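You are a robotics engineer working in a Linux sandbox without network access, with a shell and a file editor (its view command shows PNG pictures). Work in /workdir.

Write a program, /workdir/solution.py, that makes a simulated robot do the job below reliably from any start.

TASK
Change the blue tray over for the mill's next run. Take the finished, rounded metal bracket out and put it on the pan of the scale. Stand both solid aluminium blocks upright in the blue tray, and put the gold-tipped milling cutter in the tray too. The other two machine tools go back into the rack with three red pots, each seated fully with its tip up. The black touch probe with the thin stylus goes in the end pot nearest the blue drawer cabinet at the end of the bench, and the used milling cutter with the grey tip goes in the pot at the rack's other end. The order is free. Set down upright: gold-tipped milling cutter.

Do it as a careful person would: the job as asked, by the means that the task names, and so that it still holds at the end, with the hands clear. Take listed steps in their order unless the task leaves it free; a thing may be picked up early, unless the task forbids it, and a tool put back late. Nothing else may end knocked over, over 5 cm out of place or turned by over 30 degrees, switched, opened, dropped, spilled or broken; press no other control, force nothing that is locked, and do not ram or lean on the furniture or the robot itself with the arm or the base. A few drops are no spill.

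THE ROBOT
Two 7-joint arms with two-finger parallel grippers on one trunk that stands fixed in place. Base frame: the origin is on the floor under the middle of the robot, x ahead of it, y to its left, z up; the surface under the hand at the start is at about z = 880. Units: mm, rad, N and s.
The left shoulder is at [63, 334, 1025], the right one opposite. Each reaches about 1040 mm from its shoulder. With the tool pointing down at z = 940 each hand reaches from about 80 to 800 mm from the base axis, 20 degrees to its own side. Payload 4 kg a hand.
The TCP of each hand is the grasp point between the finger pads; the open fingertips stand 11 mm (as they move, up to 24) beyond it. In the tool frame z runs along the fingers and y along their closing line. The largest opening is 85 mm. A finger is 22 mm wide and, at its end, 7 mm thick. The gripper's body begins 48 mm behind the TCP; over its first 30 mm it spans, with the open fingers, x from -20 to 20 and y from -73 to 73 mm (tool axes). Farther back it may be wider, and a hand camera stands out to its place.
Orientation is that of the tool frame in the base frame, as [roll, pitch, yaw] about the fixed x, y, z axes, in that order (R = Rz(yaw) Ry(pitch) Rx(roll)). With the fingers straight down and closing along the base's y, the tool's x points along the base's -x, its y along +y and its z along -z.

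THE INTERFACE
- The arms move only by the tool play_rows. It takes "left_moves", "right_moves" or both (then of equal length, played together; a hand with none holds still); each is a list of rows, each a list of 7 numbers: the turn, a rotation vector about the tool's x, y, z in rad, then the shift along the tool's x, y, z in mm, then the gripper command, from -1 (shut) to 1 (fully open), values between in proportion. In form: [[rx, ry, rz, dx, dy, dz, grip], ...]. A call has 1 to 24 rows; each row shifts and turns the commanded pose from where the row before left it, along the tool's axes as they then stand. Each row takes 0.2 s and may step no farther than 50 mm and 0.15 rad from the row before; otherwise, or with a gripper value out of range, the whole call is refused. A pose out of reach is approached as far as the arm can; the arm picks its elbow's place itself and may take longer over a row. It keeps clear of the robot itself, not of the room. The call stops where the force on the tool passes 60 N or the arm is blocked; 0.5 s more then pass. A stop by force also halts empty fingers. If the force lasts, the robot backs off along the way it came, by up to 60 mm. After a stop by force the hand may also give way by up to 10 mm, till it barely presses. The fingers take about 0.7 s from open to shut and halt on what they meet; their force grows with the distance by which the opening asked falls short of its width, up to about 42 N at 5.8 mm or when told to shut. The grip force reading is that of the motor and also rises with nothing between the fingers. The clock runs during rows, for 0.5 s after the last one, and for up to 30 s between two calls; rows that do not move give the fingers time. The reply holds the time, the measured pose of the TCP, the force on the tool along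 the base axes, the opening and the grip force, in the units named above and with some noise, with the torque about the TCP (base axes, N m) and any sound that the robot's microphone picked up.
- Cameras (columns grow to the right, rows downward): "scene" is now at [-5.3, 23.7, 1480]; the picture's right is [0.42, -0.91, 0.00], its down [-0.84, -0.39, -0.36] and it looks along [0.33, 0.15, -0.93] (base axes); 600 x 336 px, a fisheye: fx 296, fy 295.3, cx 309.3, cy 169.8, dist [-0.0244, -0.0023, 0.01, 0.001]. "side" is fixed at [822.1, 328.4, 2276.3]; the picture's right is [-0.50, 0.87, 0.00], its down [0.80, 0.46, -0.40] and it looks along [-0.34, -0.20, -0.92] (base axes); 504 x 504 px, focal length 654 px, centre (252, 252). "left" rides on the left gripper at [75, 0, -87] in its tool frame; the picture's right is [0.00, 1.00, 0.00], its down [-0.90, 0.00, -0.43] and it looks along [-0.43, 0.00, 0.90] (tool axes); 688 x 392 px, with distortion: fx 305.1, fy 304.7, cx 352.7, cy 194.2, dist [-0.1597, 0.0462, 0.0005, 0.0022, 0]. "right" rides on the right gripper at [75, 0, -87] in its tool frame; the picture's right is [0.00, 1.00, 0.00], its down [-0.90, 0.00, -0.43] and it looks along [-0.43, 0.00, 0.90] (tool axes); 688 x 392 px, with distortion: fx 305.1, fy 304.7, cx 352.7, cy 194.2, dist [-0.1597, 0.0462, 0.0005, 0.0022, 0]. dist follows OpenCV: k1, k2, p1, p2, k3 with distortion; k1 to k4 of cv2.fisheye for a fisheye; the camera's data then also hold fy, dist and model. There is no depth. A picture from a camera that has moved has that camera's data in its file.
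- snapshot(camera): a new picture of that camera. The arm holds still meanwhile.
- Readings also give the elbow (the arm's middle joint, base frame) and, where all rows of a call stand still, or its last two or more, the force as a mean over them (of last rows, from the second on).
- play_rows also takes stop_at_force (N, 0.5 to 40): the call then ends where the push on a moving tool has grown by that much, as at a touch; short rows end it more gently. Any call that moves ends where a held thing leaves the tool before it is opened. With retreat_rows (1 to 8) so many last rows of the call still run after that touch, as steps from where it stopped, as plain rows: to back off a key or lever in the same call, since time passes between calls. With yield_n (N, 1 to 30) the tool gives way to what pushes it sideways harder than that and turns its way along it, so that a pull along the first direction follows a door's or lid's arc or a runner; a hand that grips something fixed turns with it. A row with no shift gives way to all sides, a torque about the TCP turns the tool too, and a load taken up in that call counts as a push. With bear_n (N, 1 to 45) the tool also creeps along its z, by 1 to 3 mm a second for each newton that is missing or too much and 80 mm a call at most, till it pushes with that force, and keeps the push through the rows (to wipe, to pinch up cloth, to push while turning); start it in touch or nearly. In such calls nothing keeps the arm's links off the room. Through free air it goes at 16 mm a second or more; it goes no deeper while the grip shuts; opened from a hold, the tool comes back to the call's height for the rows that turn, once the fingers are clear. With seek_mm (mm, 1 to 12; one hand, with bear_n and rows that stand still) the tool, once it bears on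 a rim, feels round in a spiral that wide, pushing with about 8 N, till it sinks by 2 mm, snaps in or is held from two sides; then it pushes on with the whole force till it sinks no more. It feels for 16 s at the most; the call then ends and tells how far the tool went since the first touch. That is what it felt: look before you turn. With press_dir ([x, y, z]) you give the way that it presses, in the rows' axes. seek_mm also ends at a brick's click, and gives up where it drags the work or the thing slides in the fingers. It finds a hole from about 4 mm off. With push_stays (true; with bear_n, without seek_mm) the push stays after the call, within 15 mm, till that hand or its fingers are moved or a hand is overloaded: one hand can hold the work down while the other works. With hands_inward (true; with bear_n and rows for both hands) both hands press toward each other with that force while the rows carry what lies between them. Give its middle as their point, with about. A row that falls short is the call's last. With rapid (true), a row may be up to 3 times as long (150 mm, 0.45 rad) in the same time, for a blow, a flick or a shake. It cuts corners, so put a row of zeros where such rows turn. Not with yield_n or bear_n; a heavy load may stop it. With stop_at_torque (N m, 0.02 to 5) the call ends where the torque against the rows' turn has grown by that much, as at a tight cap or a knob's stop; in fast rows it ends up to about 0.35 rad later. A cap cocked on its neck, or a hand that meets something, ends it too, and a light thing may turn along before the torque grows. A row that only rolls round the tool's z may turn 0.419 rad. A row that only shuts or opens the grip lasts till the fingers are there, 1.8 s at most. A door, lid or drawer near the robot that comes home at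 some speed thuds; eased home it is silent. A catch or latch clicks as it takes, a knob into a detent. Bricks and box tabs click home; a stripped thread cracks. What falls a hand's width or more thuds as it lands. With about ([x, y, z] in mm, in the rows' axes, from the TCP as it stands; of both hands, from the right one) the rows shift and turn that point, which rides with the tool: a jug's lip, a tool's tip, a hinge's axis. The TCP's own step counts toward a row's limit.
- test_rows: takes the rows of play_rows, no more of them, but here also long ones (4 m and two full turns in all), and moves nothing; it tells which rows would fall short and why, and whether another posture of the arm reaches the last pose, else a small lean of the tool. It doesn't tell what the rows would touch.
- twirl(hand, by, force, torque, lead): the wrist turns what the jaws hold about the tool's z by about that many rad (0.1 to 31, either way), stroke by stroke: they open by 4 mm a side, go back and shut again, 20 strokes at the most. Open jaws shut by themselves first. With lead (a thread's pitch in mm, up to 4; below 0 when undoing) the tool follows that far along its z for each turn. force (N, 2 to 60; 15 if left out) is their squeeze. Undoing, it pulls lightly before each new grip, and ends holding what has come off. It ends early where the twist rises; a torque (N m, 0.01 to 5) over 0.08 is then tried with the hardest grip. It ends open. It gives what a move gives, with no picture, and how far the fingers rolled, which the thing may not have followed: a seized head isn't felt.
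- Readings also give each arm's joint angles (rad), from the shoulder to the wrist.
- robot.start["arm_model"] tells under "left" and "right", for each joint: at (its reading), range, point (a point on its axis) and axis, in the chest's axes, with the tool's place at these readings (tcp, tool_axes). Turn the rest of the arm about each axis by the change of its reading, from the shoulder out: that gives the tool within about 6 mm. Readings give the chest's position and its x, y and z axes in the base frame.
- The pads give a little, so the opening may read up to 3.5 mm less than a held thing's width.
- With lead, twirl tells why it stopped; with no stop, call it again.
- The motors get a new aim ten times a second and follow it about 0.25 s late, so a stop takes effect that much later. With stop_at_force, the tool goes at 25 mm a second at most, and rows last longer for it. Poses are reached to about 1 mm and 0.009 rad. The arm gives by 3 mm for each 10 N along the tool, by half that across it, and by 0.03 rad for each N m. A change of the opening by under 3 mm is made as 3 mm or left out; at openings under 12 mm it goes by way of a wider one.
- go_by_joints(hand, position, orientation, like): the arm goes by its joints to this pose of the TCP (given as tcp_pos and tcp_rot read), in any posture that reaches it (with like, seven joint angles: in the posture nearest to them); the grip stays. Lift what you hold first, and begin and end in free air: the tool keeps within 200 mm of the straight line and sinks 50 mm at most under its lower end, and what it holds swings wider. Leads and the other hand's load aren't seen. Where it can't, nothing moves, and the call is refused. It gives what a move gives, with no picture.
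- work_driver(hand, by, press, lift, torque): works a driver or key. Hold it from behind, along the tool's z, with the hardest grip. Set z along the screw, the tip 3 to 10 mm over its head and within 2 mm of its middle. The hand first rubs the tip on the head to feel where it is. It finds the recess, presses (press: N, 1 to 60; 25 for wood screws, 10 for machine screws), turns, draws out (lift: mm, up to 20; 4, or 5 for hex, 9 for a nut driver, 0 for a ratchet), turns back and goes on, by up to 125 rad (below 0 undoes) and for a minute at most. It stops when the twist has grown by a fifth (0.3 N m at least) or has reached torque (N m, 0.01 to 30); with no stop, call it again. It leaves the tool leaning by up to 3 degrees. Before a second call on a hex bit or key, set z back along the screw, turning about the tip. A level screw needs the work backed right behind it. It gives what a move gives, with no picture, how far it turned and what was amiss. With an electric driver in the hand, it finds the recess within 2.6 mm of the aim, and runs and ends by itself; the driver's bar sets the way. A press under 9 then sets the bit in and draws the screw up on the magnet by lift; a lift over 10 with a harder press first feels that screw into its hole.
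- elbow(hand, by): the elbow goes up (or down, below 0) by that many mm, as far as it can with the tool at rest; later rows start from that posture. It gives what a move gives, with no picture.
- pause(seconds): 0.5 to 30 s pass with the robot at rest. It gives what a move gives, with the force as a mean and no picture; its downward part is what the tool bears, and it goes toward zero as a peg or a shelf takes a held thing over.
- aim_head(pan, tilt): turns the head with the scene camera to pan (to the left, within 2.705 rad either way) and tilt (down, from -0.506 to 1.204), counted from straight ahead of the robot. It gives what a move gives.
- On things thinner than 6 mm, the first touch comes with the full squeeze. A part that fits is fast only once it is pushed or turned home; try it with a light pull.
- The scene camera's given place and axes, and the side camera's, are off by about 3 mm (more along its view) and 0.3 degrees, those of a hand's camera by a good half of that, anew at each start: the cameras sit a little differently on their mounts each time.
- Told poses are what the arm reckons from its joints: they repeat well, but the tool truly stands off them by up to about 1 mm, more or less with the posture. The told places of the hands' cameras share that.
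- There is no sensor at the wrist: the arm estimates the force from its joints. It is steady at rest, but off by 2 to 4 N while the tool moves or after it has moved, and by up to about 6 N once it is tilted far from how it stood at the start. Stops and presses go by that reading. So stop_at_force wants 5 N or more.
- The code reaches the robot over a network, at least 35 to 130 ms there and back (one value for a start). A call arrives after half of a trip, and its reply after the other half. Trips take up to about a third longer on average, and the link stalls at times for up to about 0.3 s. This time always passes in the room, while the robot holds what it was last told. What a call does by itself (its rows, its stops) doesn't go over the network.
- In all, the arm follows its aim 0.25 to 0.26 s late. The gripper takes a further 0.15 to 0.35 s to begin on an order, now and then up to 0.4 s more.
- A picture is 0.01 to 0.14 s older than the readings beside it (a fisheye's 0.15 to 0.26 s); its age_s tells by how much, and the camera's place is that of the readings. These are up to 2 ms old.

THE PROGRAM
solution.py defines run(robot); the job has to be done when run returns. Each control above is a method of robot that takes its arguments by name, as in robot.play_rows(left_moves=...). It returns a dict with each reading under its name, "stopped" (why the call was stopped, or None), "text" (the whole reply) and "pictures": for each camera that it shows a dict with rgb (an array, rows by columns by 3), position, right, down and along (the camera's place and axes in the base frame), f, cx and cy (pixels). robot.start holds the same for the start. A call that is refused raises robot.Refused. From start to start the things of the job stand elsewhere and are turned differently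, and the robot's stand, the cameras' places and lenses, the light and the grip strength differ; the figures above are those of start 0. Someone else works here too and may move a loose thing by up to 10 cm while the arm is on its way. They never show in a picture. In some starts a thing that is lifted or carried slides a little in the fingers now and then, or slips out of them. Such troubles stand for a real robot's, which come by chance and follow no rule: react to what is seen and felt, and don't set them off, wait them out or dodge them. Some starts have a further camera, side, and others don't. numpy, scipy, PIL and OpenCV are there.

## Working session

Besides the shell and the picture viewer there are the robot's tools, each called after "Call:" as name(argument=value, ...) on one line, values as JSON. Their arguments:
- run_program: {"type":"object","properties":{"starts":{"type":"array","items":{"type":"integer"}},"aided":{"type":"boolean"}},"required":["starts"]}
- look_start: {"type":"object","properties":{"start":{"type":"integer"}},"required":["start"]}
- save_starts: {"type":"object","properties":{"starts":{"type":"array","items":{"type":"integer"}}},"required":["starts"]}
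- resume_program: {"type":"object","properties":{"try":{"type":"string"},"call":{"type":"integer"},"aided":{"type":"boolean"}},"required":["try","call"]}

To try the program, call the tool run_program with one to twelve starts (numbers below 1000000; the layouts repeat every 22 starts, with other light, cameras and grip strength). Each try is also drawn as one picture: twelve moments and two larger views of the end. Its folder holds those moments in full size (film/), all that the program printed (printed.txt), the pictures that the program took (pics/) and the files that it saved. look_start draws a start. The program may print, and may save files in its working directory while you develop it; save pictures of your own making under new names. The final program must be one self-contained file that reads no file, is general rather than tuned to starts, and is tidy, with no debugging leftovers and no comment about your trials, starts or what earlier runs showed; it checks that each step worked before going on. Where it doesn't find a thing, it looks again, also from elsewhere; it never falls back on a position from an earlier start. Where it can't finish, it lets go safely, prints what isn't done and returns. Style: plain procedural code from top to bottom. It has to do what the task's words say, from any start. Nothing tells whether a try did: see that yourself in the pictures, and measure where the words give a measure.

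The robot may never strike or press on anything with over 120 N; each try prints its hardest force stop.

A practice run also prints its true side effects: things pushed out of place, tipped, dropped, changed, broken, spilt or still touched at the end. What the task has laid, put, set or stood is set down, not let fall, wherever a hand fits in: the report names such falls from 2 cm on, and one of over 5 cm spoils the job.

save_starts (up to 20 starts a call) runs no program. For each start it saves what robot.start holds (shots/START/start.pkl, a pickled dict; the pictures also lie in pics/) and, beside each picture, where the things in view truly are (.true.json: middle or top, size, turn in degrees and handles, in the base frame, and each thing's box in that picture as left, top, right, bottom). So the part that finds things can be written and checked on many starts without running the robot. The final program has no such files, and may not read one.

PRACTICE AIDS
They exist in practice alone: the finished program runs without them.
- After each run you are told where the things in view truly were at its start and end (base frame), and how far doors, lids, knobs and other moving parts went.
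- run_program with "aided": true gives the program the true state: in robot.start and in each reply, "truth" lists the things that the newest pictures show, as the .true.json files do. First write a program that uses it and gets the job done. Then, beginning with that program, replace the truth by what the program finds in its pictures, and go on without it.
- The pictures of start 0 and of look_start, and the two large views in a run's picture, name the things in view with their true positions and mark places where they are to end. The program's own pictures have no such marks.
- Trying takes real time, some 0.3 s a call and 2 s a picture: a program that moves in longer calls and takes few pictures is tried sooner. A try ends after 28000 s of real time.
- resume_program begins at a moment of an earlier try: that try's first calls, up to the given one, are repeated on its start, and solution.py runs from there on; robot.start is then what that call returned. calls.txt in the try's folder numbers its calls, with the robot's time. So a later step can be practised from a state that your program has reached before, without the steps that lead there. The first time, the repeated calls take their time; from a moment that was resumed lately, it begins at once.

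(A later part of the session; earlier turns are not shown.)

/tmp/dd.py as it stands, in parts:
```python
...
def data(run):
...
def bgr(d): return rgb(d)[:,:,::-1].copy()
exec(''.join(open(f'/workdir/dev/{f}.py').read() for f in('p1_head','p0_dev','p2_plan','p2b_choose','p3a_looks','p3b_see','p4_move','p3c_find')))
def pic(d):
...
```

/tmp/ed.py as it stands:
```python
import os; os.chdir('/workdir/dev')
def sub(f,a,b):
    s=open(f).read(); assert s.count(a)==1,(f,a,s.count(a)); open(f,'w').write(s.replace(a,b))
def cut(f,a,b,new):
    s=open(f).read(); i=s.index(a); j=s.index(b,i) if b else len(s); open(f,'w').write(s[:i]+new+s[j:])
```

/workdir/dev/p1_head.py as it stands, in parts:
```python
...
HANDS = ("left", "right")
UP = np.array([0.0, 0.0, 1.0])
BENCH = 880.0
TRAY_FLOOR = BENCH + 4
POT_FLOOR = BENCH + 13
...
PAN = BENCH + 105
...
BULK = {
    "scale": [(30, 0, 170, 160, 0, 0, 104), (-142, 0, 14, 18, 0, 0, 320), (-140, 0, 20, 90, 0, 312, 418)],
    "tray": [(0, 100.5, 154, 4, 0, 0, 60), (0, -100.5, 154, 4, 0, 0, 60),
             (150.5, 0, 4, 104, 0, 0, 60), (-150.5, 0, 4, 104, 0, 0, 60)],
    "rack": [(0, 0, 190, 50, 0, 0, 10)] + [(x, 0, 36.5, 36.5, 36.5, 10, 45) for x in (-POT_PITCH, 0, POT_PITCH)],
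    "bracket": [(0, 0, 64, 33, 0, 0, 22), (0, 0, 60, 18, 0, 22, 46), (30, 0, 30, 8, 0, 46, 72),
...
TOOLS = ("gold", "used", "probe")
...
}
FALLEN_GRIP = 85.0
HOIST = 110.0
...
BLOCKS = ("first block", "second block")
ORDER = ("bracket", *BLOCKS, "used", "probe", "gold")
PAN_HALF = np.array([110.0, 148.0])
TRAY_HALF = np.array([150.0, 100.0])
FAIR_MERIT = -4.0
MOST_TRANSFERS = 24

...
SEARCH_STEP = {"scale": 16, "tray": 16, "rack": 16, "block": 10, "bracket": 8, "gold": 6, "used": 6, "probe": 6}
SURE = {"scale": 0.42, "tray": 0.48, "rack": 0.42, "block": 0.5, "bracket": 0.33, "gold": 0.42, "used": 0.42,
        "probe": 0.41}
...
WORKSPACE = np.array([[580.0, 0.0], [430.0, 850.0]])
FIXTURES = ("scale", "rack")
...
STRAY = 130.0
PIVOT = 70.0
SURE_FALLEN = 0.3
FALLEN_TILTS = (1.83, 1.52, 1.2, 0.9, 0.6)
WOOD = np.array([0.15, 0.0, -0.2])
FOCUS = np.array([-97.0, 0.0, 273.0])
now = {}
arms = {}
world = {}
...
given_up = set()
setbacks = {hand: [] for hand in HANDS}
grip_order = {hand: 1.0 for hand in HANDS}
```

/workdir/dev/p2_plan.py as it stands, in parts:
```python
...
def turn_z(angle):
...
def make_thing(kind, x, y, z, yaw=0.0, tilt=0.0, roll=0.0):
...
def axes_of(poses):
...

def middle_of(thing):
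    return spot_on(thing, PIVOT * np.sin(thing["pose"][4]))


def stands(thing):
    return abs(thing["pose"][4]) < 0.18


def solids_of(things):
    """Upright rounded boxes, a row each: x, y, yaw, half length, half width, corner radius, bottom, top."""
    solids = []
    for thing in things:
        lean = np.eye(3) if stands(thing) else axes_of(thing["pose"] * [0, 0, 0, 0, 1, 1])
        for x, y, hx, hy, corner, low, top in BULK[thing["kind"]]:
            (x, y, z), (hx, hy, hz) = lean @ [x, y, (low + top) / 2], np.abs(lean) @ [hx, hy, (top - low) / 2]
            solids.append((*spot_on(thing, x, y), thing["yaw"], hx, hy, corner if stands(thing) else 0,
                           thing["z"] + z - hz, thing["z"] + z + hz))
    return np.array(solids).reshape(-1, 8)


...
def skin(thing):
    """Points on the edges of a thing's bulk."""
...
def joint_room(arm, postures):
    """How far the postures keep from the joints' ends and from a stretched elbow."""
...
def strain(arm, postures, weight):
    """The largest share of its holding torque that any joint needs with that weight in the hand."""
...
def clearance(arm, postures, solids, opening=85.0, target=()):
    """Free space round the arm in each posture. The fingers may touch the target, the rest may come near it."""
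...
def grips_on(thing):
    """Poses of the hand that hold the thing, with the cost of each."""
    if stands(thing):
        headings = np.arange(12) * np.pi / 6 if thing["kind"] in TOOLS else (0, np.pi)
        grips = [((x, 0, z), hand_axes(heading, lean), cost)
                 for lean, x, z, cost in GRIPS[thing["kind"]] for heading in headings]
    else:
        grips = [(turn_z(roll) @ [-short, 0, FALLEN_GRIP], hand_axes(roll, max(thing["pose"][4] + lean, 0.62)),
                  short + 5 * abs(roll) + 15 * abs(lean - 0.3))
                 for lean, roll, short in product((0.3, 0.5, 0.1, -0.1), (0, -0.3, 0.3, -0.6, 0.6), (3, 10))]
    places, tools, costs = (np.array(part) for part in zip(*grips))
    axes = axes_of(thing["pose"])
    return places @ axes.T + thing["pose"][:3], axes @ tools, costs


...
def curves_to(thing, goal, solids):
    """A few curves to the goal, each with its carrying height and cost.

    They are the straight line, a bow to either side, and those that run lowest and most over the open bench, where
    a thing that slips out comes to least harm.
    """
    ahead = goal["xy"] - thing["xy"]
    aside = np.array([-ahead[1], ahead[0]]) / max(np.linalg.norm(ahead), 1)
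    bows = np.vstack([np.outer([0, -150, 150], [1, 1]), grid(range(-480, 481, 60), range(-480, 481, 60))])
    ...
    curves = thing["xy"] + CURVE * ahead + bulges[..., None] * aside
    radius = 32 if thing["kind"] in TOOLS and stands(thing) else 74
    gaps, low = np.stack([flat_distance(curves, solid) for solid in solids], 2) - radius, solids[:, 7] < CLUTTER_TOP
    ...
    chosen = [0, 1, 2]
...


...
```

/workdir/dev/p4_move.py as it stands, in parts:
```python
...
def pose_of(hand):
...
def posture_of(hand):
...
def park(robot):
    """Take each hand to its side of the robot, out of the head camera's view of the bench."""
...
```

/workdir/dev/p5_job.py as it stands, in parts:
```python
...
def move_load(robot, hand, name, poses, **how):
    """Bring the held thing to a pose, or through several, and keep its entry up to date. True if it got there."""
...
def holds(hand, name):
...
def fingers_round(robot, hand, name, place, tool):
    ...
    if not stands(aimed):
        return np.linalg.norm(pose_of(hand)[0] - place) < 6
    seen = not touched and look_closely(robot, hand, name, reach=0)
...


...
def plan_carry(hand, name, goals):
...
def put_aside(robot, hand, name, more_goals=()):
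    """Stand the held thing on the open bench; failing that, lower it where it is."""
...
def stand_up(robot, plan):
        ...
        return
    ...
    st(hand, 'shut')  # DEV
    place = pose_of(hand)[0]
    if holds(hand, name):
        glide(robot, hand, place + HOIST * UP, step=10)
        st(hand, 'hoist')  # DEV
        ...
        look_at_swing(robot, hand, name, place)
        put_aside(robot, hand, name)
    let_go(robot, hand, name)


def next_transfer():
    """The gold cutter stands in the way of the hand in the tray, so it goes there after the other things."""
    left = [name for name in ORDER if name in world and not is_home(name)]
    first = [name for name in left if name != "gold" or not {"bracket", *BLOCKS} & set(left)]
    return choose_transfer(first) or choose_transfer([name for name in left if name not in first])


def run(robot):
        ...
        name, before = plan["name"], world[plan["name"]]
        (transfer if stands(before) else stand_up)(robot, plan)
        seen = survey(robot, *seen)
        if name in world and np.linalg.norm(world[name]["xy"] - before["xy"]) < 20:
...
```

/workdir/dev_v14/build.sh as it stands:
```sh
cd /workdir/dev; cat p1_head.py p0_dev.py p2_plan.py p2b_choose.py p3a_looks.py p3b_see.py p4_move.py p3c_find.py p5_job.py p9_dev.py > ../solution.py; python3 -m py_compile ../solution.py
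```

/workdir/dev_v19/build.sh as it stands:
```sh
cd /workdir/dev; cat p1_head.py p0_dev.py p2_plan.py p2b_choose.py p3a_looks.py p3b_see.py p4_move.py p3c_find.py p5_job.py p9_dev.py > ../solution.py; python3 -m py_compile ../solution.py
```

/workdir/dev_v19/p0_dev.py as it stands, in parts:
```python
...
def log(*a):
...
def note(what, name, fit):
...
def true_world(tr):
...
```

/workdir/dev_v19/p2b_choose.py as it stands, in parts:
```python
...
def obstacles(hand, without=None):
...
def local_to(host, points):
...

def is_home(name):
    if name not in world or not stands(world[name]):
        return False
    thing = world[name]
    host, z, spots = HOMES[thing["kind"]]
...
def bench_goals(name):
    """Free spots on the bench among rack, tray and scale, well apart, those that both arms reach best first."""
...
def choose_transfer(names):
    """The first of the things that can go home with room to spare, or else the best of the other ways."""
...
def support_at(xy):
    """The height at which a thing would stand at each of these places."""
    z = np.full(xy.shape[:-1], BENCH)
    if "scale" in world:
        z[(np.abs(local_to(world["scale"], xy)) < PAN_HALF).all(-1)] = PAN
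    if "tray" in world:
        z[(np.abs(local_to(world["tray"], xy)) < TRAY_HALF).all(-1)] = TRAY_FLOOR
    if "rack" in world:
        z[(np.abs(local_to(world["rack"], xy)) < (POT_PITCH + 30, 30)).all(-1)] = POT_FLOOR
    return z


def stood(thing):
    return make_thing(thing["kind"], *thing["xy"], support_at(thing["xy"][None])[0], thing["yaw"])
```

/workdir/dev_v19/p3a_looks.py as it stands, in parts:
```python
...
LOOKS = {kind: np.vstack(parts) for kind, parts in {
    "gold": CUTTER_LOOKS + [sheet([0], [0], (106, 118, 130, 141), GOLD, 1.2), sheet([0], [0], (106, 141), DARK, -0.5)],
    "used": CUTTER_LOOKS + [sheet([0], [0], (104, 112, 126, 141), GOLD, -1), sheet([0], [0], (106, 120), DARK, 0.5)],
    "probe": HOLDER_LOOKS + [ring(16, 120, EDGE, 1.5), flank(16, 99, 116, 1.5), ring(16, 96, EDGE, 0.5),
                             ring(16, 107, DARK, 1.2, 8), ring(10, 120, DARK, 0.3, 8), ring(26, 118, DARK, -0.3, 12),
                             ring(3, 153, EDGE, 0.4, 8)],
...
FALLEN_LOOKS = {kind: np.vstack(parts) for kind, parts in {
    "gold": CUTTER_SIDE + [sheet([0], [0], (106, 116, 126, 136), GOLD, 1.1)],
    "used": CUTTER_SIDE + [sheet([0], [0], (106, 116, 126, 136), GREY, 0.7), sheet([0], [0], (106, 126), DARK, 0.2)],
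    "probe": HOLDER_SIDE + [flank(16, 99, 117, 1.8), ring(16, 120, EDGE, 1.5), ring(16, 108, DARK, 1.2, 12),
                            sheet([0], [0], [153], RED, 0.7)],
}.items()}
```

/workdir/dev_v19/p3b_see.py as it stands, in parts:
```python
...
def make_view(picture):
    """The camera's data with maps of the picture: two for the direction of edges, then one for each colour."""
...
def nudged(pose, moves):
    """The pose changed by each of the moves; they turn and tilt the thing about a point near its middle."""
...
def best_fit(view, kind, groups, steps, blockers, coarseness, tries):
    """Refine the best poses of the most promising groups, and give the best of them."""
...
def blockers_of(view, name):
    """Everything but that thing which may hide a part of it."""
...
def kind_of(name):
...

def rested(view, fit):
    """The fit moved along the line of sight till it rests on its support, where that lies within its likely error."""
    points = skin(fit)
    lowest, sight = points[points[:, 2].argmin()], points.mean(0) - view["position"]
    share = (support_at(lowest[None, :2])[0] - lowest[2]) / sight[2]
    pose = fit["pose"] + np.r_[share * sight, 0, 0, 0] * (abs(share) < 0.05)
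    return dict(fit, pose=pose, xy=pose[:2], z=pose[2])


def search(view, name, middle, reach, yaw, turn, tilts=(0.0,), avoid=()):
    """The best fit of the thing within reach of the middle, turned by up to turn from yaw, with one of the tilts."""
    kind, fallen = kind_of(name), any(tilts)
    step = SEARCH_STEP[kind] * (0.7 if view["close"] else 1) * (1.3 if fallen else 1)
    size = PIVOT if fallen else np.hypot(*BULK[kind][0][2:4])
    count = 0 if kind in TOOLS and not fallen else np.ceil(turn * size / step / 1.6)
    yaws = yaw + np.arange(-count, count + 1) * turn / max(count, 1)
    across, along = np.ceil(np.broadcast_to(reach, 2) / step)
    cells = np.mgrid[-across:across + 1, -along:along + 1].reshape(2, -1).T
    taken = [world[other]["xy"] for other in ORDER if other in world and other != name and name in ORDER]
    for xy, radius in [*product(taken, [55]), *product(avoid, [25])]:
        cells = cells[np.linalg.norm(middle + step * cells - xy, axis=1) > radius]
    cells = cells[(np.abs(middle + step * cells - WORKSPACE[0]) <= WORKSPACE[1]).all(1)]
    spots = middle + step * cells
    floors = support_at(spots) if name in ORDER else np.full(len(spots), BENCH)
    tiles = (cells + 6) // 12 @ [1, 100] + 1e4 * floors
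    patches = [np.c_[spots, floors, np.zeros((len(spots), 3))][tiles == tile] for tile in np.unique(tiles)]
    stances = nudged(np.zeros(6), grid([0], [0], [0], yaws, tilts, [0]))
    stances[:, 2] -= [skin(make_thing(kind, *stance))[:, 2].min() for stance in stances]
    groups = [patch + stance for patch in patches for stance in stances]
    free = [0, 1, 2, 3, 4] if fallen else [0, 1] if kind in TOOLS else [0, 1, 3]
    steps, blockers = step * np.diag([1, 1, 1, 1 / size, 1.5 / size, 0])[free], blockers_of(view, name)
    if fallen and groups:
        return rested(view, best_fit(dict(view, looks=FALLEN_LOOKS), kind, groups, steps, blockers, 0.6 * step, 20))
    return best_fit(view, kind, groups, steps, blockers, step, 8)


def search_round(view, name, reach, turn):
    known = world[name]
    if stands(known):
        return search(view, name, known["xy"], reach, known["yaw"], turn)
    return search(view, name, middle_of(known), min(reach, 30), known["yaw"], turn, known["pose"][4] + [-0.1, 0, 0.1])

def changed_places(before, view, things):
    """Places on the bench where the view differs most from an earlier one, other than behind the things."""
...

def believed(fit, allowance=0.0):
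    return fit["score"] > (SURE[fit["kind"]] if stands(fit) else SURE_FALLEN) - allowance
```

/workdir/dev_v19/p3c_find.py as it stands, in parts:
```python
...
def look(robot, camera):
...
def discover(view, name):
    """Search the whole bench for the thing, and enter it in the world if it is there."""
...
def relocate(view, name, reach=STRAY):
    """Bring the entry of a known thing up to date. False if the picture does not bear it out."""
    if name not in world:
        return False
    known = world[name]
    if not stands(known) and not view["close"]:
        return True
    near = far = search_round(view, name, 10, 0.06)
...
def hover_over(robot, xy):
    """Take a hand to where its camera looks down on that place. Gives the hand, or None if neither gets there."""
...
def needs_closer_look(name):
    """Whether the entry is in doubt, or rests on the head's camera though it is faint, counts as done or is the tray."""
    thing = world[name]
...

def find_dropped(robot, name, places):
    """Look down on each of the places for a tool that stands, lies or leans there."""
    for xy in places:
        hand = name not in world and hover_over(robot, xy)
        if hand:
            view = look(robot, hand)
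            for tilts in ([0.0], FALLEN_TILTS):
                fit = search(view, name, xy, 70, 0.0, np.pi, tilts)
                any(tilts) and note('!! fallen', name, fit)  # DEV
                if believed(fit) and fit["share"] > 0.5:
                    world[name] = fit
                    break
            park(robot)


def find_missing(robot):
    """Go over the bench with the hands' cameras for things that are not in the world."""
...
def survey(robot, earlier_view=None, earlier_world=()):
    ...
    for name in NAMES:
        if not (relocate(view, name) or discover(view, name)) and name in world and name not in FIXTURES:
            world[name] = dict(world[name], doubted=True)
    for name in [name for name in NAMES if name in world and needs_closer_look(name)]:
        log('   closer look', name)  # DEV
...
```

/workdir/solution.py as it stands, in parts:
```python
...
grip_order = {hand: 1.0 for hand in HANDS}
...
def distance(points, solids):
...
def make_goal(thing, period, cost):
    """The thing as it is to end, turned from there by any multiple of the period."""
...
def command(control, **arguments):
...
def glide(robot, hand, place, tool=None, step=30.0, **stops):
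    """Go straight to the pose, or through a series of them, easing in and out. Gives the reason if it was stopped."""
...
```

```bash
cd /tmp; cat lo0.txt lo1.txt | awk '$5>0.4{k=$3; n[k]++; s[k]+=$7; a[k]+=$4; b[k]+=$5} END{for(k in n) print k,n[k],s[k]/n[k],a[k]/n[k],b[k]/n[k]}'; cat lo0.txt lo1.txt | awk '{print $5, $0}' | sort -n | head -14; cd /workdir; cat > /tmp/e3.py <<'EOF'
exec(open('/tmp/ed.py').read())
sub('p2_plan.py','''def stands(thing):
    return abs(thing["pose"][4]) < 0.18
''','''def stands(thing, most_tilt=0.5):
    return axes_of(thing["pose"])[2, 2] > np.cos(most_tilt)
''')
sub('p2_plan.py','''        lean = np.eye(3) if stands(thing) else axes_of(thing["pose"] * [0, 0, 0, 0, 1, 1])
''','''        plumb = stands(thing, SLIGHT_TILT)
        lean = np.eye(3) if plumb else axes_of(thing["pose"] * [0, 0, 0, 0, 1, 1])
''')
sub('p2_plan.py','corner if stands(thing) else 0,','corner * plumb,')
sub('p2_plan.py','radius = 32 if thing["kind"] in TOOLS and stands(thing) else 74','radius = 32 + 45 * np.sin(abs(thing["pose"][4])) if thing["kind"] in TOOLS else 74')
sub('p1_head.py','PIVOT = 70.0\n','PIVOT = 70.0\nSLIGHT_TILT = 0.1\nCLEAR_SCORE = 0.56\n')
sub('p1_head.py','FALLEN_TILTS = (1.83, 1.52, 1.2, 0.9, 0.6)\n','''
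# Ways in which a dropped tool may rest: its tilt, and the height of its lowest point over the support.
COCKED = list(product((0.0, 0.17, 0.34), (0, 15, 33)))
FALLEN = list(product((1.83, 1.52, 1.2, 0.9, 0.6), [0]))
''')
sub('p2b_choose.py','''def is_home(name):
    if name not in world or not stands(world[name]):
        return False
''','''def sits(thing):
    """Whether the thing stands squarely on the bench, the pan, the tray's floor or a pot's."""
    return stands(thing, SLIGHT_TILT) and abs(thing["z"] - stood(thing)["z"]) < 7


def is_home(name):
    if name not in world or not sits(world[name]):
        return False
''')
cut('p3b_see.py','def rested(','def changed_places(','''def rested(view, fit):
    """A tool's fit, put plumb and moved along the line of sight onto its support where that is within its error."""
    axis = axes_of(fit["pose"])[:, 2]
    neck, tilt = fit["pose"][:3] + 85 * axis, np.arccos(axis[2]) * (not stands(fit, SLIGHT_TILT))
    yaw = np.arctan2(axis[1], axis[0]) if tilt else 0.0
    points = skin(make_thing(fit["kind"], *(neck - 85 * (axis if tilt else UP)), yaw, tilt))
    lowest, sight = points[points[:, 2].argmin()], neck - view["position"]
    drop = support_at((lowest if tilt else neck)[None, :2])[0] - lowest[2]
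    foot = neck - 85 * (axis if tilt else UP) + sight / sight[2] * drop * (abs(drop) < 12)
    return dict(fit, **dict(make_thing(fit["kind"], *foot, yaw, tilt), close=True))


def search(view, name, middle, reach, yaw, turn, rests=((0.0, 0),), avoid=()):
    """The best fit of the thing within reach of the middle, turned by up to turn from yaw, resting in one of the ways."""
    kind, tilted = kind_of(name), np.any(rests)
    step = SEARCH_STEP[kind] * (0.7 if view["close"] else 1) * (1.3 if tilted else 1)
    across, along = np.ceil(np.broadcast_to(reach, 2) / step)
    cells = np.mgrid[-across:across + 1, -along:along + 1].reshape(2, -1).T
    taken = [world[other]["xy"] for other in ORDER if other in world and other != name and name in ORDER]
    for xy, radius in [*product(taken, [55]), *product(avoid, [25])]:
        cells = cells[np.linalg.norm(middle + step * cells - xy, axis=1) > radius]
    cells = cells[(np.abs(middle + step * cells - WORKSPACE[0]) <= WORKSPACE[1]).all(1)]
    spots = middle + step * cells
    floors = support_at(spots) if name in ORDER else np.full(len(spots), BENCH)
    tiles = (cells + 6) // 12 @ [1, 100] + 1e4 * floors
    patches = [np.c_[spots, floors, np.zeros((len(spots), 3))][tiles == tile] for tile in np.unique(tiles)]
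    size, groups = PIVOT if kind in TOOLS else np.hypot(*BULK[kind][0][2:4]), []
    for tilt, height in rests:
        count = np.ceil(turn * size * (np.sin(tilt) if kind in TOOLS else 1) / step / 1.6)
        for share in np.arange(-count, count + 1) / max(count, 1):
            stance = nudged(np.zeros(6), np.array([[0, 0, 0, yaw + share * turn, tilt, 0]]))[0]
            stance[2] += height - skin(make_thing(kind, *stance))[:, 2].min()
            groups += [patch + stance for patch in patches]
    steps, blockers = step * np.diag([1, 1, 1.5, 1 / size, 1.5 / size, 1.5 / size]), blockers_of(view, name)
    if kind not in TOOLS or not view["close"] or not groups:
        return best_fit(view, kind, groups, steps[[0, 1] if kind in TOOLS else [0, 1, 3]], blockers, step, 8)
    view = dict(view, looks=FALLEN_LOOKS if rests[0][0] > 0.5 else LOOKS)
    return rested(view, best_fit(view, kind, groups, steps[[0, 1, 2, 4, 5]], blockers, step * (0.6 if tilted else 1),
                                 20 if tilted else 8))


def search_round(view, name, reach, turn):
    """The best fit of a known thing near where it was. A tool that fits poorly may sit on a rim, or cocked."""
    known = world[name]
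    rest = known["pose"][4], skin(known)[:, 2].min() - support_at(middle_of(known)[None])[0]
    if not stands(known):
        rests = [rest + np.array([change, 0]) for change in (0.1, 0, -0.1)]
        return search(view, name, middle_of(known), min(reach, 30), known["yaw"], turn, rests)
    fit = search(view, name, middle_of(known), reach, known["yaw"], turn, [(0.0, 0) if sits(known) else rest])
    if name in TOOLS and view["close"] and reach > 10 and fit["score"] < CLEAR_SCORE:
        cocked = search(view, name, middle_of(known), 50, 0.0, np.pi, COCKED)
        return cocked if cocked["score"] > max(fit["score"] + 0.05, CLEAR_SCORE - 0.06) else fit
    return fit


''')
sub('p3c_find.py','if not stands(known) and not view["close"]:','if name in TOOLS and not sits(known) and not view["close"]:')
sub('p3c_find.py','''for tilts in ([0.0], FALLEN_TILTS):
                fit = search(view, name, xy, 70, 0.0, np.pi, tilts)
                any(tilts) and note('!! fallen', name, fit)  # DEV''','''for rests in (FALLEN, COCKED):
                fit = search(view, name, xy, 70, 0.0, np.pi, rests)
                note('!! fallen', name, fit)  # DEV''')
EOF
python3 /tmp/e3.py; sh dev/build.sh; cd /tmp; cat > /tmp/lo.py <<'EOF'
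import sys; sys.path.insert(0,'/tmp')
from dd import *
import time
for run in sys.argv[2:]:
    for r in sorted(glob.glob('/workdir/runs/'+run)):
      for i,d in enumerate(data(r)):
        t=d['tag'].split()
        if t[0]!='look_closely' or t[1] not in TOOLS or (sys.argv[1]!='all' and (t[1]!=sys.argv[1] or not 30<i<85 or i%3)): continue
        world.clear(); world.update(d['world']); now.update(d['now']); view=make_view(pic(d)); n=t[1]
        if not stands(world[n]): continue
        t0=time.time(); g=search_round(view,n,130,0.8); e=0
        if d['truth']:
            T=true_world(d['truth'])
            if n in T: e=np.linalg.norm(T[n]['xy']-g['xy'])
        print(r[-3:],i,n,'%.2f'%(g['score']),'sits %d err %.1f'%(sits(g),e),g['pose'].round(2),'%.1fs'%(time.time()-t0))
EOF
python3 lo.py used 019_start301; (python3 lo.py all '014_*' > lo0.txt & python3 lo.py all '019_start30[03-9]' '019_start31*' '016_*' > lo1.txt; wait); cat lo0.txt lo1.txt | grep 'sits 0';  cat lo0.txt lo1.txt | sort -k4 -n | head -12; cat lo0.txt lo1.txt | sort -k8 -rn | head; awk '{s+=$8;n++}END{print s/n}' lo0.txt
```

```text
gold 88 1.68182 0.592614 0.633409
used 81 1.82716 0.607778 0.657901
probe 80 2.9375 0.52325 0.591375
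-0.07 234 63 probe -0.09 -0.07 dz 39 tilt 0.31 [852. -61. 919.] 1.7s
0.19 234 61 probe 0.07 0.19 dz 51 tilt 0.58 [895. -85. 931.] 1.6s
0.26 306 35 probe 0.21 0.26 dz 41 tilt 0.33 [578. 289. 921.] 1.7s
0.28 306 37 probe 0.15 0.28 dz 65 tilt 0.32 [610. 297. 945.] 1.7s
0.41 234 55 probe 0.40 0.41 dz -0 tilt 0.00 [852. -44. 880.] 1.5s
0.46 205 6 probe 0.45 0.46 dz -3 tilt 0.01 [609. 326. 877.] 1.7s
0.47 311 36 gold 0.47 0.47 dz 2 tilt 0.02 [428.  -0. 886.] 1.4s
0.48 202 50 gold 0.48 0.48 dz 2 tilt 0.01 [ 622. -149.  886.] 1.5s
0.49 208 53 gold 0.40 0.49 dz 6 tilt 0.00 [ 547. -149.  890.] 1.4s
0.49 310 44 gold 0.46 0.49 dz 2 tilt 0.03 [ 531. -150.  886.] 1.4s
0.50 200 31 probe 0.48 0.50 dz 3 tilt 0.01 [ 339. -318.  896.] 1.6s
0.50 205 32 probe 0.49 0.50 dz 0 tilt 0.00 [608. 326. 880.] 1.5s
0.50 210 39 gold 0.43 0.50 dz 6 tilt 0.02 [ 470. -101.  890.] 1.4s
0.50 300 28 gold 0.46 0.50 dz 3 tilt 0.01 [ 679. -199.  887.] 1.4s
301 36 used 0.63 sits 0 err 0.0 [240.79 -23.64 901.18  -1.22   0.36   0.  ] 7.9s
301 39 used 0.66 sits 0 err 0.0 [240.84 -25.93 901.52  -1.18   0.38   0.  ] 7.6s
301 42 used 0.68 sits 0 err 0.0 [236.03 -27.39 901.66  -1.19   0.39   0.  ] 8.6s
301 45 used 0.67 sits 0 err 0.0 [240.61 -22.88 901.69  -1.2    0.39   0.  ] 8.0s
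301 48 used 0.65 sits 0 err 0.0 [240.45 -27.5  901.41  -1.2    0.37   0.  ] 7.3s
301 51 used 0.67 sits 0 err 0.0 [235.46 -27.79 901.59  -1.18   0.38   0.  ] 8.4s
301 54 used 0.68 sits 0 err 0.0 [241.08 -23.52 901.72  -1.2    0.39   0.  ] 7.4s
301 57 used 0.66 sits 0 err 0.0 [239.48 -28.43 901.31  -1.16   0.37   0.  ] 8.0s
301 60 used 0.65 sits 0 err 0.0 [235.37 -27.39 901.56  -1.15   0.38   0.  ] 8.5s
301 63 used 0.60 sits 0 err 0.0 [240.87 -23.32 901.93  -1.19   0.4    0.  ] 7.0s
301 69 used 0.65 sits 0 err 0.0 [255.22 -53.71 925.36   0.     0.     0.  ] 6.9s
301 75 used 0.67 sits 0 err 0.0 [255.46 -53.63 922.25   0.     0.     0.  ] 8.2s
306 35 probe 0.29 sits 0 err 0.0 [618.85 290.14 883.76  -2.44   0.16   0.  ] 7.0s
234 61 probe 0.19 sits 0 err 276.1 [754.9   58.03 894.74   0.     0.     0.  ] 7.5s
234 63 probe 0.16 sits 0 err 238.0 [1000.81   85.57  883.44    2.37    0.15    0.  ] 7.6s
234 63 probe 0.16 sits 0 err 238.0 [1000.81   85.57  883.44    2.37    0.15    0.  ] 7.6s
234 61 probe 0.19 sits 0 err 276.1 [754.9   58.03 894.74   0.     0.     0.  ] 7.5s
306 37 probe 0.28 sits 1 err 0.0 [483.01 368.95 985.     0.     0.     0.  ] 7.3s
306 35 probe 0.29 sits 0 err 0.0 [618.85 290.14 883.76  -2.44   0.16   0.  ] 7.0s
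208 53 gold 0.44 sits 1 err 5.6 [ 547.89 -149.51  884.      0.      0.      0.  ] 6.3s
234 55 probe 0.44 sits 1 err 1.1 [852.24 -44.23 880.     0.     0.     0.  ] 7.1s
205 6 probe 0.46 sits 1 err 1.6 [608.8  325.43 880.     0.     0.     0.  ] 7.0s
307 36 gold 0.48 sits 1 err 0.0 [ 291.5  -249.77  893.      0.      0.      0.  ] 7.3s
310 44 gold 0.48 sits 1 err 0.0 [ 530.45 -148.59  884.      0.      0.      0.  ] 6.7s
311 36 gold 0.48 sits 1 err 0.0 [427.16   0.95 884.     0.     0.     0.  ] 6.6s
202 50 gold 0.49 sits 1 err 0.4 [ 621.23 -148.69  884.      0.      0.      0.  ] 6.3s
202 52 gold 0.50 sits 1 err 2.9 [ 619.72 -146.38  884.      0.      0.      0.  ] 6.2s
234 61 probe 0.19 sits 0 err 276.1 [754.9   58.03 894.74   0.     0.     0.  ] 7.5s
234 63 probe 0.16 sits 0 err 238.0 [1000.81   85.57  883.44    2.37    0.15    0.  ] 7.6s
208 53 gold 0.44 sits 1 err 5.6 [ 547.89 -149.51  884.      0.      0.      0.  ] 6.3s
208 49 gold 0.54 sits 1 err 5.0 [ 391.09 -145.08  893.      0.      0.      0.  ] 7.4s
202 16 probe 0.62 sits 1 err 4.6 [713.68 140.96 880.     0.     0.     0.  ] 6.7s
208 50 gold 0.57 sits 1 err 4.5 [ 390.68 -145.52  893.      0.      0.      0.  ] 0.8s
202 17 probe 0.57 sits 1 err 4.1 [713.16 139.9  880.     0.     0.     0.  ] 0.8s
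202 9 used 0.70 sits 1 err 4.0 [824.99 -76.16 880.     0.     0.     0.  ] 0.8s
202 10 used 0.63 sits 1 err 3.9 [824.23 -76.57 880.     0.     0.     0.  ] 6.0s
207 37 gold 0.60 sits 1 err 3.6 [ 236.45 -200.38  893.      0.      0.      0.  ] 7.0s
1.63982
```

```bash
cd /tmp; awk '$NF+0>4' lo0.txt | wc -l; wc -l < lo0.txt; sed 's#/workdir/dev/{f}#/workdir/dev_v19/{f}#' dd.py > dd19.py; sed 's/from dd import/from dd19 import/; s/sits(g)/1/' lo.py > lo19.py; python3 lo19.py all '014_*' > lo19.txt; awk '{s+=$8;n++}END{print s/n}' lo19.txt; paste <(cut -d' ' -f1-4,8 lo0.txt) <(cut -d' ' -f4,8 lo19.txt) | awk '{print $5-$7, $0}' | sort -n | sed -n '1,6p;$!{h;d}' ; paste <(cut -d' ' -f1-4,8 lo0.txt) <(cut -d' ' -f4,8 lo19.txt) | awk '{print $5-$7, $0}' | sort -rn | head -6
```

```text
18
113
1.65133
-1.1 210 25 used 0.64 1.6	0.51 2.7
-0.9 203 28 probe 0.63 1.0	0.47 1.9
-0.9 211 30 probe 0.56 1.2	0.48 2.1
-0.8 205 32 probe 0.57 1.2	0.49 2.0
-0.8 208 45 probe 0.65 1.4	0.53 2.2
-0.7 203 30 probe 0.65 0.2	0.54 0.9
0.9 211 33 gold 0.57 2.5	0.53 1.6
0.6 207 37 gold 0.60 3.6	0.52 3.0
0.5 208 53 gold 0.44 5.6	0.40 5.1
0.5 208 50 gold 0.57 4.5	0.50 4.0
0.5 207 22 probe 0.58 1.7	0.51 1.2
0.5 205 31 probe 0.61 2.7	0.52 2.2
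```

```bash
cd /workdir; cat > /tmp/e4.py <<'EOF'
exec(open('/tmp/ed.py').read())
cut('p2_plan.py','def middle_of(','def solids_of(','''def middle_of(thing):
    return thing["xy"] + PIVOT * axes_of(thing["pose"])[:2, 2]


def tilt_of(thing):
    return np.arccos(min(axes_of(thing["pose"])[2, 2], 1))


def stands(thing):
    """Whether the thing is upright enough to be lifted as it is."""
    return tilt_of(thing) < MOST_TILT


''')
sub('p2_plan.py','plumb = stands(thing, SLIGHT_TILT)','plumb = tilt_of(thing) < SLIGHT_TILT')
sub('p2_plan.py','np.sin(abs(thing["pose"][4]))','np.sin(tilt_of(thing))')
sub('p1_head.py','SLIGHT_TILT = 0.1\n','SLIGHT_TILT = 0.1\nMOST_TILT = 0.5\n')
sub('p1_head.py','SURE_FALLEN = 0.3\n','SURE_COCKED = 0.48\nSURE_FALLEN = 0.3\n')
sub('p1_head.py','setbacks = {hand: [] for hand in HANDS}\n','setbacks = {hand: [] for hand in HANDS}\nattempts = {name: 0 for name in ORDER}\n')
sub('p2b_choose.py','return stands(thing, SLIGHT_TILT) and abs(thing["z"] - stood(thing)["z"]) < 7','return tilt_of(thing) < SLIGHT_TILT and abs(thing["z"] - support_at(thing["xy"])) < 7')
sub('p2b_choose.py','support_at(thing["xy"][None])[0]','support_at(thing["xy"])')
cut('p2b_choose.py','    z = np.full(xy.shape[:-1], BENCH)','def stood(','''    z = np.full(xy.shape[:-1], BENCH)
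    for host, half, floor in (("scale", PAN_HALF, PAN), ("tray", TRAY_HALF, TRAY_FLOOR), ("rack", POTS_HALF, POT_FLOOR)):
        if host in world:
            z = np.where((np.abs(local_to(world[host], xy)) < half).all(-1), floor, z)
    return z[()]


''')
sub('p1_head.py','TRAY_HALF = np.array([150.0, 100.0])\n','TRAY_HALF = np.array([150.0, 100.0])\nPOTS_HALF = np.array([150.0, 30.0])\n')
cut('p3b_see.py','def rested(','def search(','''def rested(view, fit, yaw):
    """A tool's fit, put plumb and moved along the line of sight onto its support where that is within its error."""
    axis, plumb = axes_of(fit["pose"])[:, 2], tilt_of(fit) < SLIGHT_TILT
    neck, axis = fit["pose"][:3] + NECK * axis, UP if plumb else axis
    yaw = yaw if stands(fit) else np.arctan2(axis[1], axis[0])
    ahead, aside, up = axis @ turn_z(yaw)
    foot, angles = neck - NECK * axis, (yaw, np.arctan2(ahead, up), -np.arcsin(aside))
    points, sight = skin(make_thing(fit["kind"], *foot, *angles)), neck - view["position"]
    lowest = foot if plumb else points[points[:, 2].argmin()]
    drop = support_at(lowest[:2]) - lowest[2]
    if abs(drop) < 12 and (plumb or not stands(fit)):
        foot = foot + drop * sight / sight[2]
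    return dict(make_thing(fit["kind"], *foot, *angles), score=fit["score"], share=fit["share"], close=True)


''')
sub('p3b_see.py','''    return rested(view, best_fit(view, kind, groups, steps[[0, 1, 2, 4, 5]], blockers, step * (0.6 if tilted else 1),
                                 20 if tilted else 8))
''','''    fit = best_fit(view, kind, groups, steps[[0, 1, 2, 4, 5]], blockers, *((0.6 * step, 20) if tilted else (step, 8)))
    return rested(view, fit, yaw)
''')
cut('p3b_see.py','def search_round(','def changed_places(','''def search_round(view, name, reach, turn):
    """The best fit of a known thing near where it was. A tool that fits poorly may sit on a rim, or cocked."""
    known, middle = world[name], middle_of(world[name])
    if name not in TOOLS or not view["close"]:
        return search(view, name, middle, reach, known["yaw"], turn)
    tilt, height = (0.0, 0) if sits(known) else (tilt_of(known), skin(known)[:, 2].min() - support_at(middle))
    if not stands(known):
        rests = [(tilt + change, height) for change in (0.1, 0, -0.1)]
        return search(view, name, middle, min(reach, 30), known["yaw"], turn, rests)
    fits = [search(view, name, middle, reach, known["yaw"], np.pi, [(tilt, height)])]
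    if reach > 10 and fits[0]["score"] < CLEAR_SCORE:
        fits.append(search(view, name, middle, 50, known["yaw"], np.pi, COCKED))
    return max(fits, key=surplus)


''')
cut('p3b_see.py','def believed(',None,'''def surplus(fit):
    """How far the fit's score exceeds that from which it is believed."""
    if fit["kind"] not in TOOLS or sits(fit):
        return fit["score"] - SURE[fit["kind"]]
    return fit["score"] - (SURE_COCKED if stands(fit) else SURE_FALLEN)


def believed(fit, allowance=0.0):
    return surplus(fit) > -allowance
''')
sub('p1_head.py','FALLEN_GRIP = 85.0','NECK = 85.0')
sub('p2_plan.py','FALLEN_GRIP','NECK')
cut('p3c_find.py','def find_dropped(','def find_missing(','''def find_dropped(robot, name, places):
    """Look down on the places for a tool that stands, lies or leans there, till one fits clearly."""
    fits = []
    for xy in places:
        hand = not any(believed(fit, -0.14) for fit in fits) and hover_over(robot, xy)
        if hand:
            view = look(robot, hand)
            found = [search(view, name, xy, 70, 0.0, np.pi, rests) for rests in (FALLEN, COCKED)]
            for fit in found: note('!! fallen', name, fit)  # DEV
            fits += [fit for fit in found if believed(fit) and fit["share"] > 0.5]
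            park(robot)
    if fits:
        world[name] = max(fits, key=surplus)


''')
sub('p3c_find.py','''        if not (relocate(view, name) or discover(view, name)) and name in world and name not in FIXTURES:
            world[name] = dict(world[name], doubted=True)
''','''        if name not in world:
            discover(view, name)
        elif not relocate(view, name) and name not in FIXTURES:
            world[name] = dict(world[name], doubted=True)
''')
sub('p3c_find.py','''    if name not in world:
        return False
    known = world[name]
''','''    known = world[name]
''')
sub('p3c_find.py','"""Whether the entry is in doubt, or rests on the head\'s camera though it is faint, counts as done or is the tray."""','"""Whether the entry is in doubt, or rests on the head\'s camera and is faint, counts as done or is the tray."""')
sub('p5_job.py','''    """The gold cutter stands in the way of the hand in the tray, so it goes there after the other things."""
    left = [name for name in ORDER if name in world and not is_home(name)]
    first = [name for name in left if name != "gold" or not {"bracket", *BLOCKS} & set(left)]
    return choose_transfer(first) or choose_transfer([name for name in left if name not in first])
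''','''    """Things that keep failing come last. So does the gold cutter, which stands in the way of the hand in the tray."""
    left = [name for name in ORDER if name in world and not is_home(name)]
    ranks = {name: attempts[name] // 4 + (name == "gold" and bool({"bracket", *BLOCKS} & set(left))) for name in left}
    plans = (choose_transfer([name for name in left if ranks[name] == rank]) for rank in sorted(set(ranks.values())))
    return next(filter(None, plans), None)
''')
sub('p5_job.py','''        (transfer if stands(before) else stand_up)(robot, plan)
''','''        attempts[name] += 1
        (transfer if stands(before) else stand_up)(robot, plan)
''')
sub('p5_job.py','return np.linalg.norm(pose_of(hand)[0] - place) < 6','return (middle_of_neck - pose_of(hand)[0]) @ tool[:, 2] < 16'.replace('middle_of_neck','aimed["pose"][:3] + NECK * axes_of(aimed["pose"])[:, 2]'))
sub('p1_head.py','MOST_TRANSFERS = 24','MOST_TRANSFERS = 30')
EOF
python3 /tmp/e4.py; sh dev/build.sh; cd /tmp; cat > /tmp/g1.py <<'EOF'
import sys; sys.path.insert(0,'/tmp')
from dd import *
import time
exec(open('/workdir/dev/p5_job.py').read())
for r in sorted(glob.glob('/workdir/runs/01[789]_*')):
  for i,d in enumerate(data(r)):
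    if not d['tag'].startswith('look_at_swing'): continue
    world.clear(); world.update(d['world']); now.update(d['now']); n=d['tag'].split()[1]; h=d['cam']
    L=open(r+'/log.txt').read().split('\n'); k=next(j for j,l in enumerate(L) if ' pic %d '%i in l)
    import re
    v=np.array(re.findall(r'-?\d+\.?\d*',L[k+1].split('[')[1]),float)
    if len(v)==5: v=np.r_[v[:2],pose_of(h)[0][2]-85*np.cos(v[3]),v[2:]]
    world[n]=make_thing(n,*v); t0=time.time()
    G=bench_goals(n); route=plan_carry(h,n,G)
    print(r[-12:],i,h,v,len(G),None if route is None else (route[1,2],route[-1]),'%.1f'%(time.time()-t0), 'margin',clearance(arms[h],posture_of(h)[None],obstacles(h,n),42), joint_room(arms[h],posture_of(h)), strain(arms[h],posture_of(h)[None],9))
EOF
python3 g1.py
```

```text
018_start221 27 left [787.21 147.94 946.4    2.29   0.44  -0.18] 8 (np.float64(1009.7966076965179), array([315.78, 201.46, 880.  ,   2.09,   0.  ,   0.  ])) 1.6 margin [94.27] 0.428 [0.9]
018_start221 35 left [708.35 303.66 933.35  -2.89   0.06  -0.68] 8 (np.float64(1018.4362153299027), array([315.78, 201.46, 880.  ,  -5.24,   0.  ,   0.  ])) 1.0 margin [58.46] 0.25633000000000017 [0.79]
018_start223 15 left [346.22  17.34 989.25  -0.23   0.29   0.  ] 9 (np.float64(966.5769011774111), array([253.38, 160.5 , 880.  ,   1.57,   0.  ,   0.  ])) 1.4 margin [111.36] 0.8797300000000001 [0.49]
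018_start223 33 left [554.04  46.69 931.74  -1.    -0.03  -0.03] 13 (np.float64(960.9754414862606), array([254.84, 160.5 , 880.  ,  -1.05,   0.  ,   0.  ])) 1.8 margin [60.91] 0.9810400000000001 [0.7]
018_start225 18 left [664.11  -1.03 998.62  -0.09  -0.1   -0.  ] 16 (np.float64(962.2961685828769), array([376.55, -95.72, 880.  ,   0.  ,   0.  ,   0.  ])) 1.9 margin [82.34] 0.412 [0.86]
018_start225 25 right [395.78 -73.5  961.76  -0.05   0.26   0.22] 15 (np.float64(953.6108984919074), array([391.55, -96.06, 880.  ,  -0.  ,   0.  ,   0.  ])) 1.7 margin [61.7] 0.6337300000000001 [0.43]
019_start302 23 left [377.48  73.76 974.6   -0.01   0.33  -0.01] 11 (np.float64(967.4529896530819), array([361.42,  -2.54, 880.  ,   0.  ,   0.  ,   0.  ])) 1.8 margin [101.37] 0.7700400000000001 [0.53]
```

```bash
cd /workdir; cat > /tmp/e5.py <<'EOF'
exec(open('/tmp/ed.py').read())
sub('p5_job.py','''    place = pose_of(hand)[0]
    if holds(hand, name):
        glide(''','''    place, here = pose_of(hand)[0], make_thing(name, *middle_of(world[name]), BENCH)
    around = solids_of([thing for other, thing in world.items() if other != name])
    room = support_at(here["xy"]) == BENCH and distance(skin(here), around).min() > 12
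    if holds(hand, name):
        glide(''')
sub('p5_job.py','''        put_aside(robot, hand, name)
    let_go''','''        put_aside(robot, hand, name, [make_goal(here, np.pi / 6, 0)] if room else [])
    let_go''')
EOF
python3 /tmp/e5.py; cat > dev/p8_drop.py <<'EOF'


true_carry, dropped, true_stand_up, standing = carry, [], stand_up, []
def stand_up(robot, plan):
    standing.append(1); true_stand_up(robot, plan); standing.pop()
def carry(robot, hand, name, route):
    if name not in TOOLS or dropped.count(name) > 1 or standing: return true_carry(robot, hand, name, route)
    dropped.append(name)
    rng = np.random.default_rng(int(abs(world['tray']['xy'].sum()) * 100) + len(dropped))
    move_load(robot, hand, name, route[1], step=15)
    u = rng.uniform()
    k = rng.integers(5, 21) if u < .4 else rng.integers(18, 22) if u < .75 else 21
    p = route[2:k + 1].copy(); d = (route[k] - route[k - 1])[:3]; d = d / np.linalg.norm(d) * (20 if u < .75 else 0)
    p[-1, 4:] += rng.normal(size=2) * 0.05; p[-1, :3] -= 2 * d
    if u >= .75: p[-1, :2] += rng.normal(size=2) * 5
    if not move_load(robot, hand, name, p): return False
    grip_order[hand] = 0.15
    command(robot.play_rows, **{hand + '_moves': [[0, 0, 0, *(d @ pose_of(hand)[1]).tolist(), 0.15]] * 3})
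    world[name] = make_thing(name, *(world[name]['pose'] + np.r_[3 * d, 0, 0, 0]))
    command(robot.snapshot, camera='scene')
    t = tool_truth(name)
    log('   dropped', name, p[-1, :3], t and (t['centre'], t.get('tilt', 0)))
    return False
def tool_truth(name):
    return next((t for t in now['truth'] if name in TOOLS and t['name'].startswith({'used': 'used', 'probe': 'touch', 'gold': 'gold'}[name])), None)
def note(what, name, fit):
    if fit['score'] == -1: return log('    ', what, name, 'nothing')
    t = tool_truth(name)
    log('    ', what.replace('!! ', ''), name, 'score %.2f share %.2f' % (fit['score'], fit['share']), fit['pose'], *(['err', (fit['pose'][:3] + axes_of(fit['pose'])[:, 2] * t['size'][2] / 2 - t['centre']).round(), '%.2f' % (tilt_of(fit) - np.radians(t.get('tilt', 0)))] if t else []))
EOF
sh dev/build.sh; cat dev/p8_drop.py >> solution.py; python3 -m py_compile solution.py; cd /tmp; python3 lo.py used 019_start301 | head -5
```

```text
301 36 used 0.63 sits 0 err 0.0 [241.72 -25.07 910.06  -1.05   0.36   0.06] 8.0s
301 39 used 0.65 sits 0 err 0.0 [240.17 -24.5  910.56  -1.05   0.37   0.05] 7.4s
301 42 used 0.68 sits 0 err 0.0 [235.73 -27.05 910.13  -1.05   0.39   0.05] 9.2s
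301 45 used 0.64 sits 0 err 0.0 [240.93 -24.54 911.61  -1.05   0.38   0.06] 7.8s
301 48 used 0.65 sits 0 err 0.0 [240.55 -25.07 911.1   -1.05   0.37   0.05] 7.8s
```

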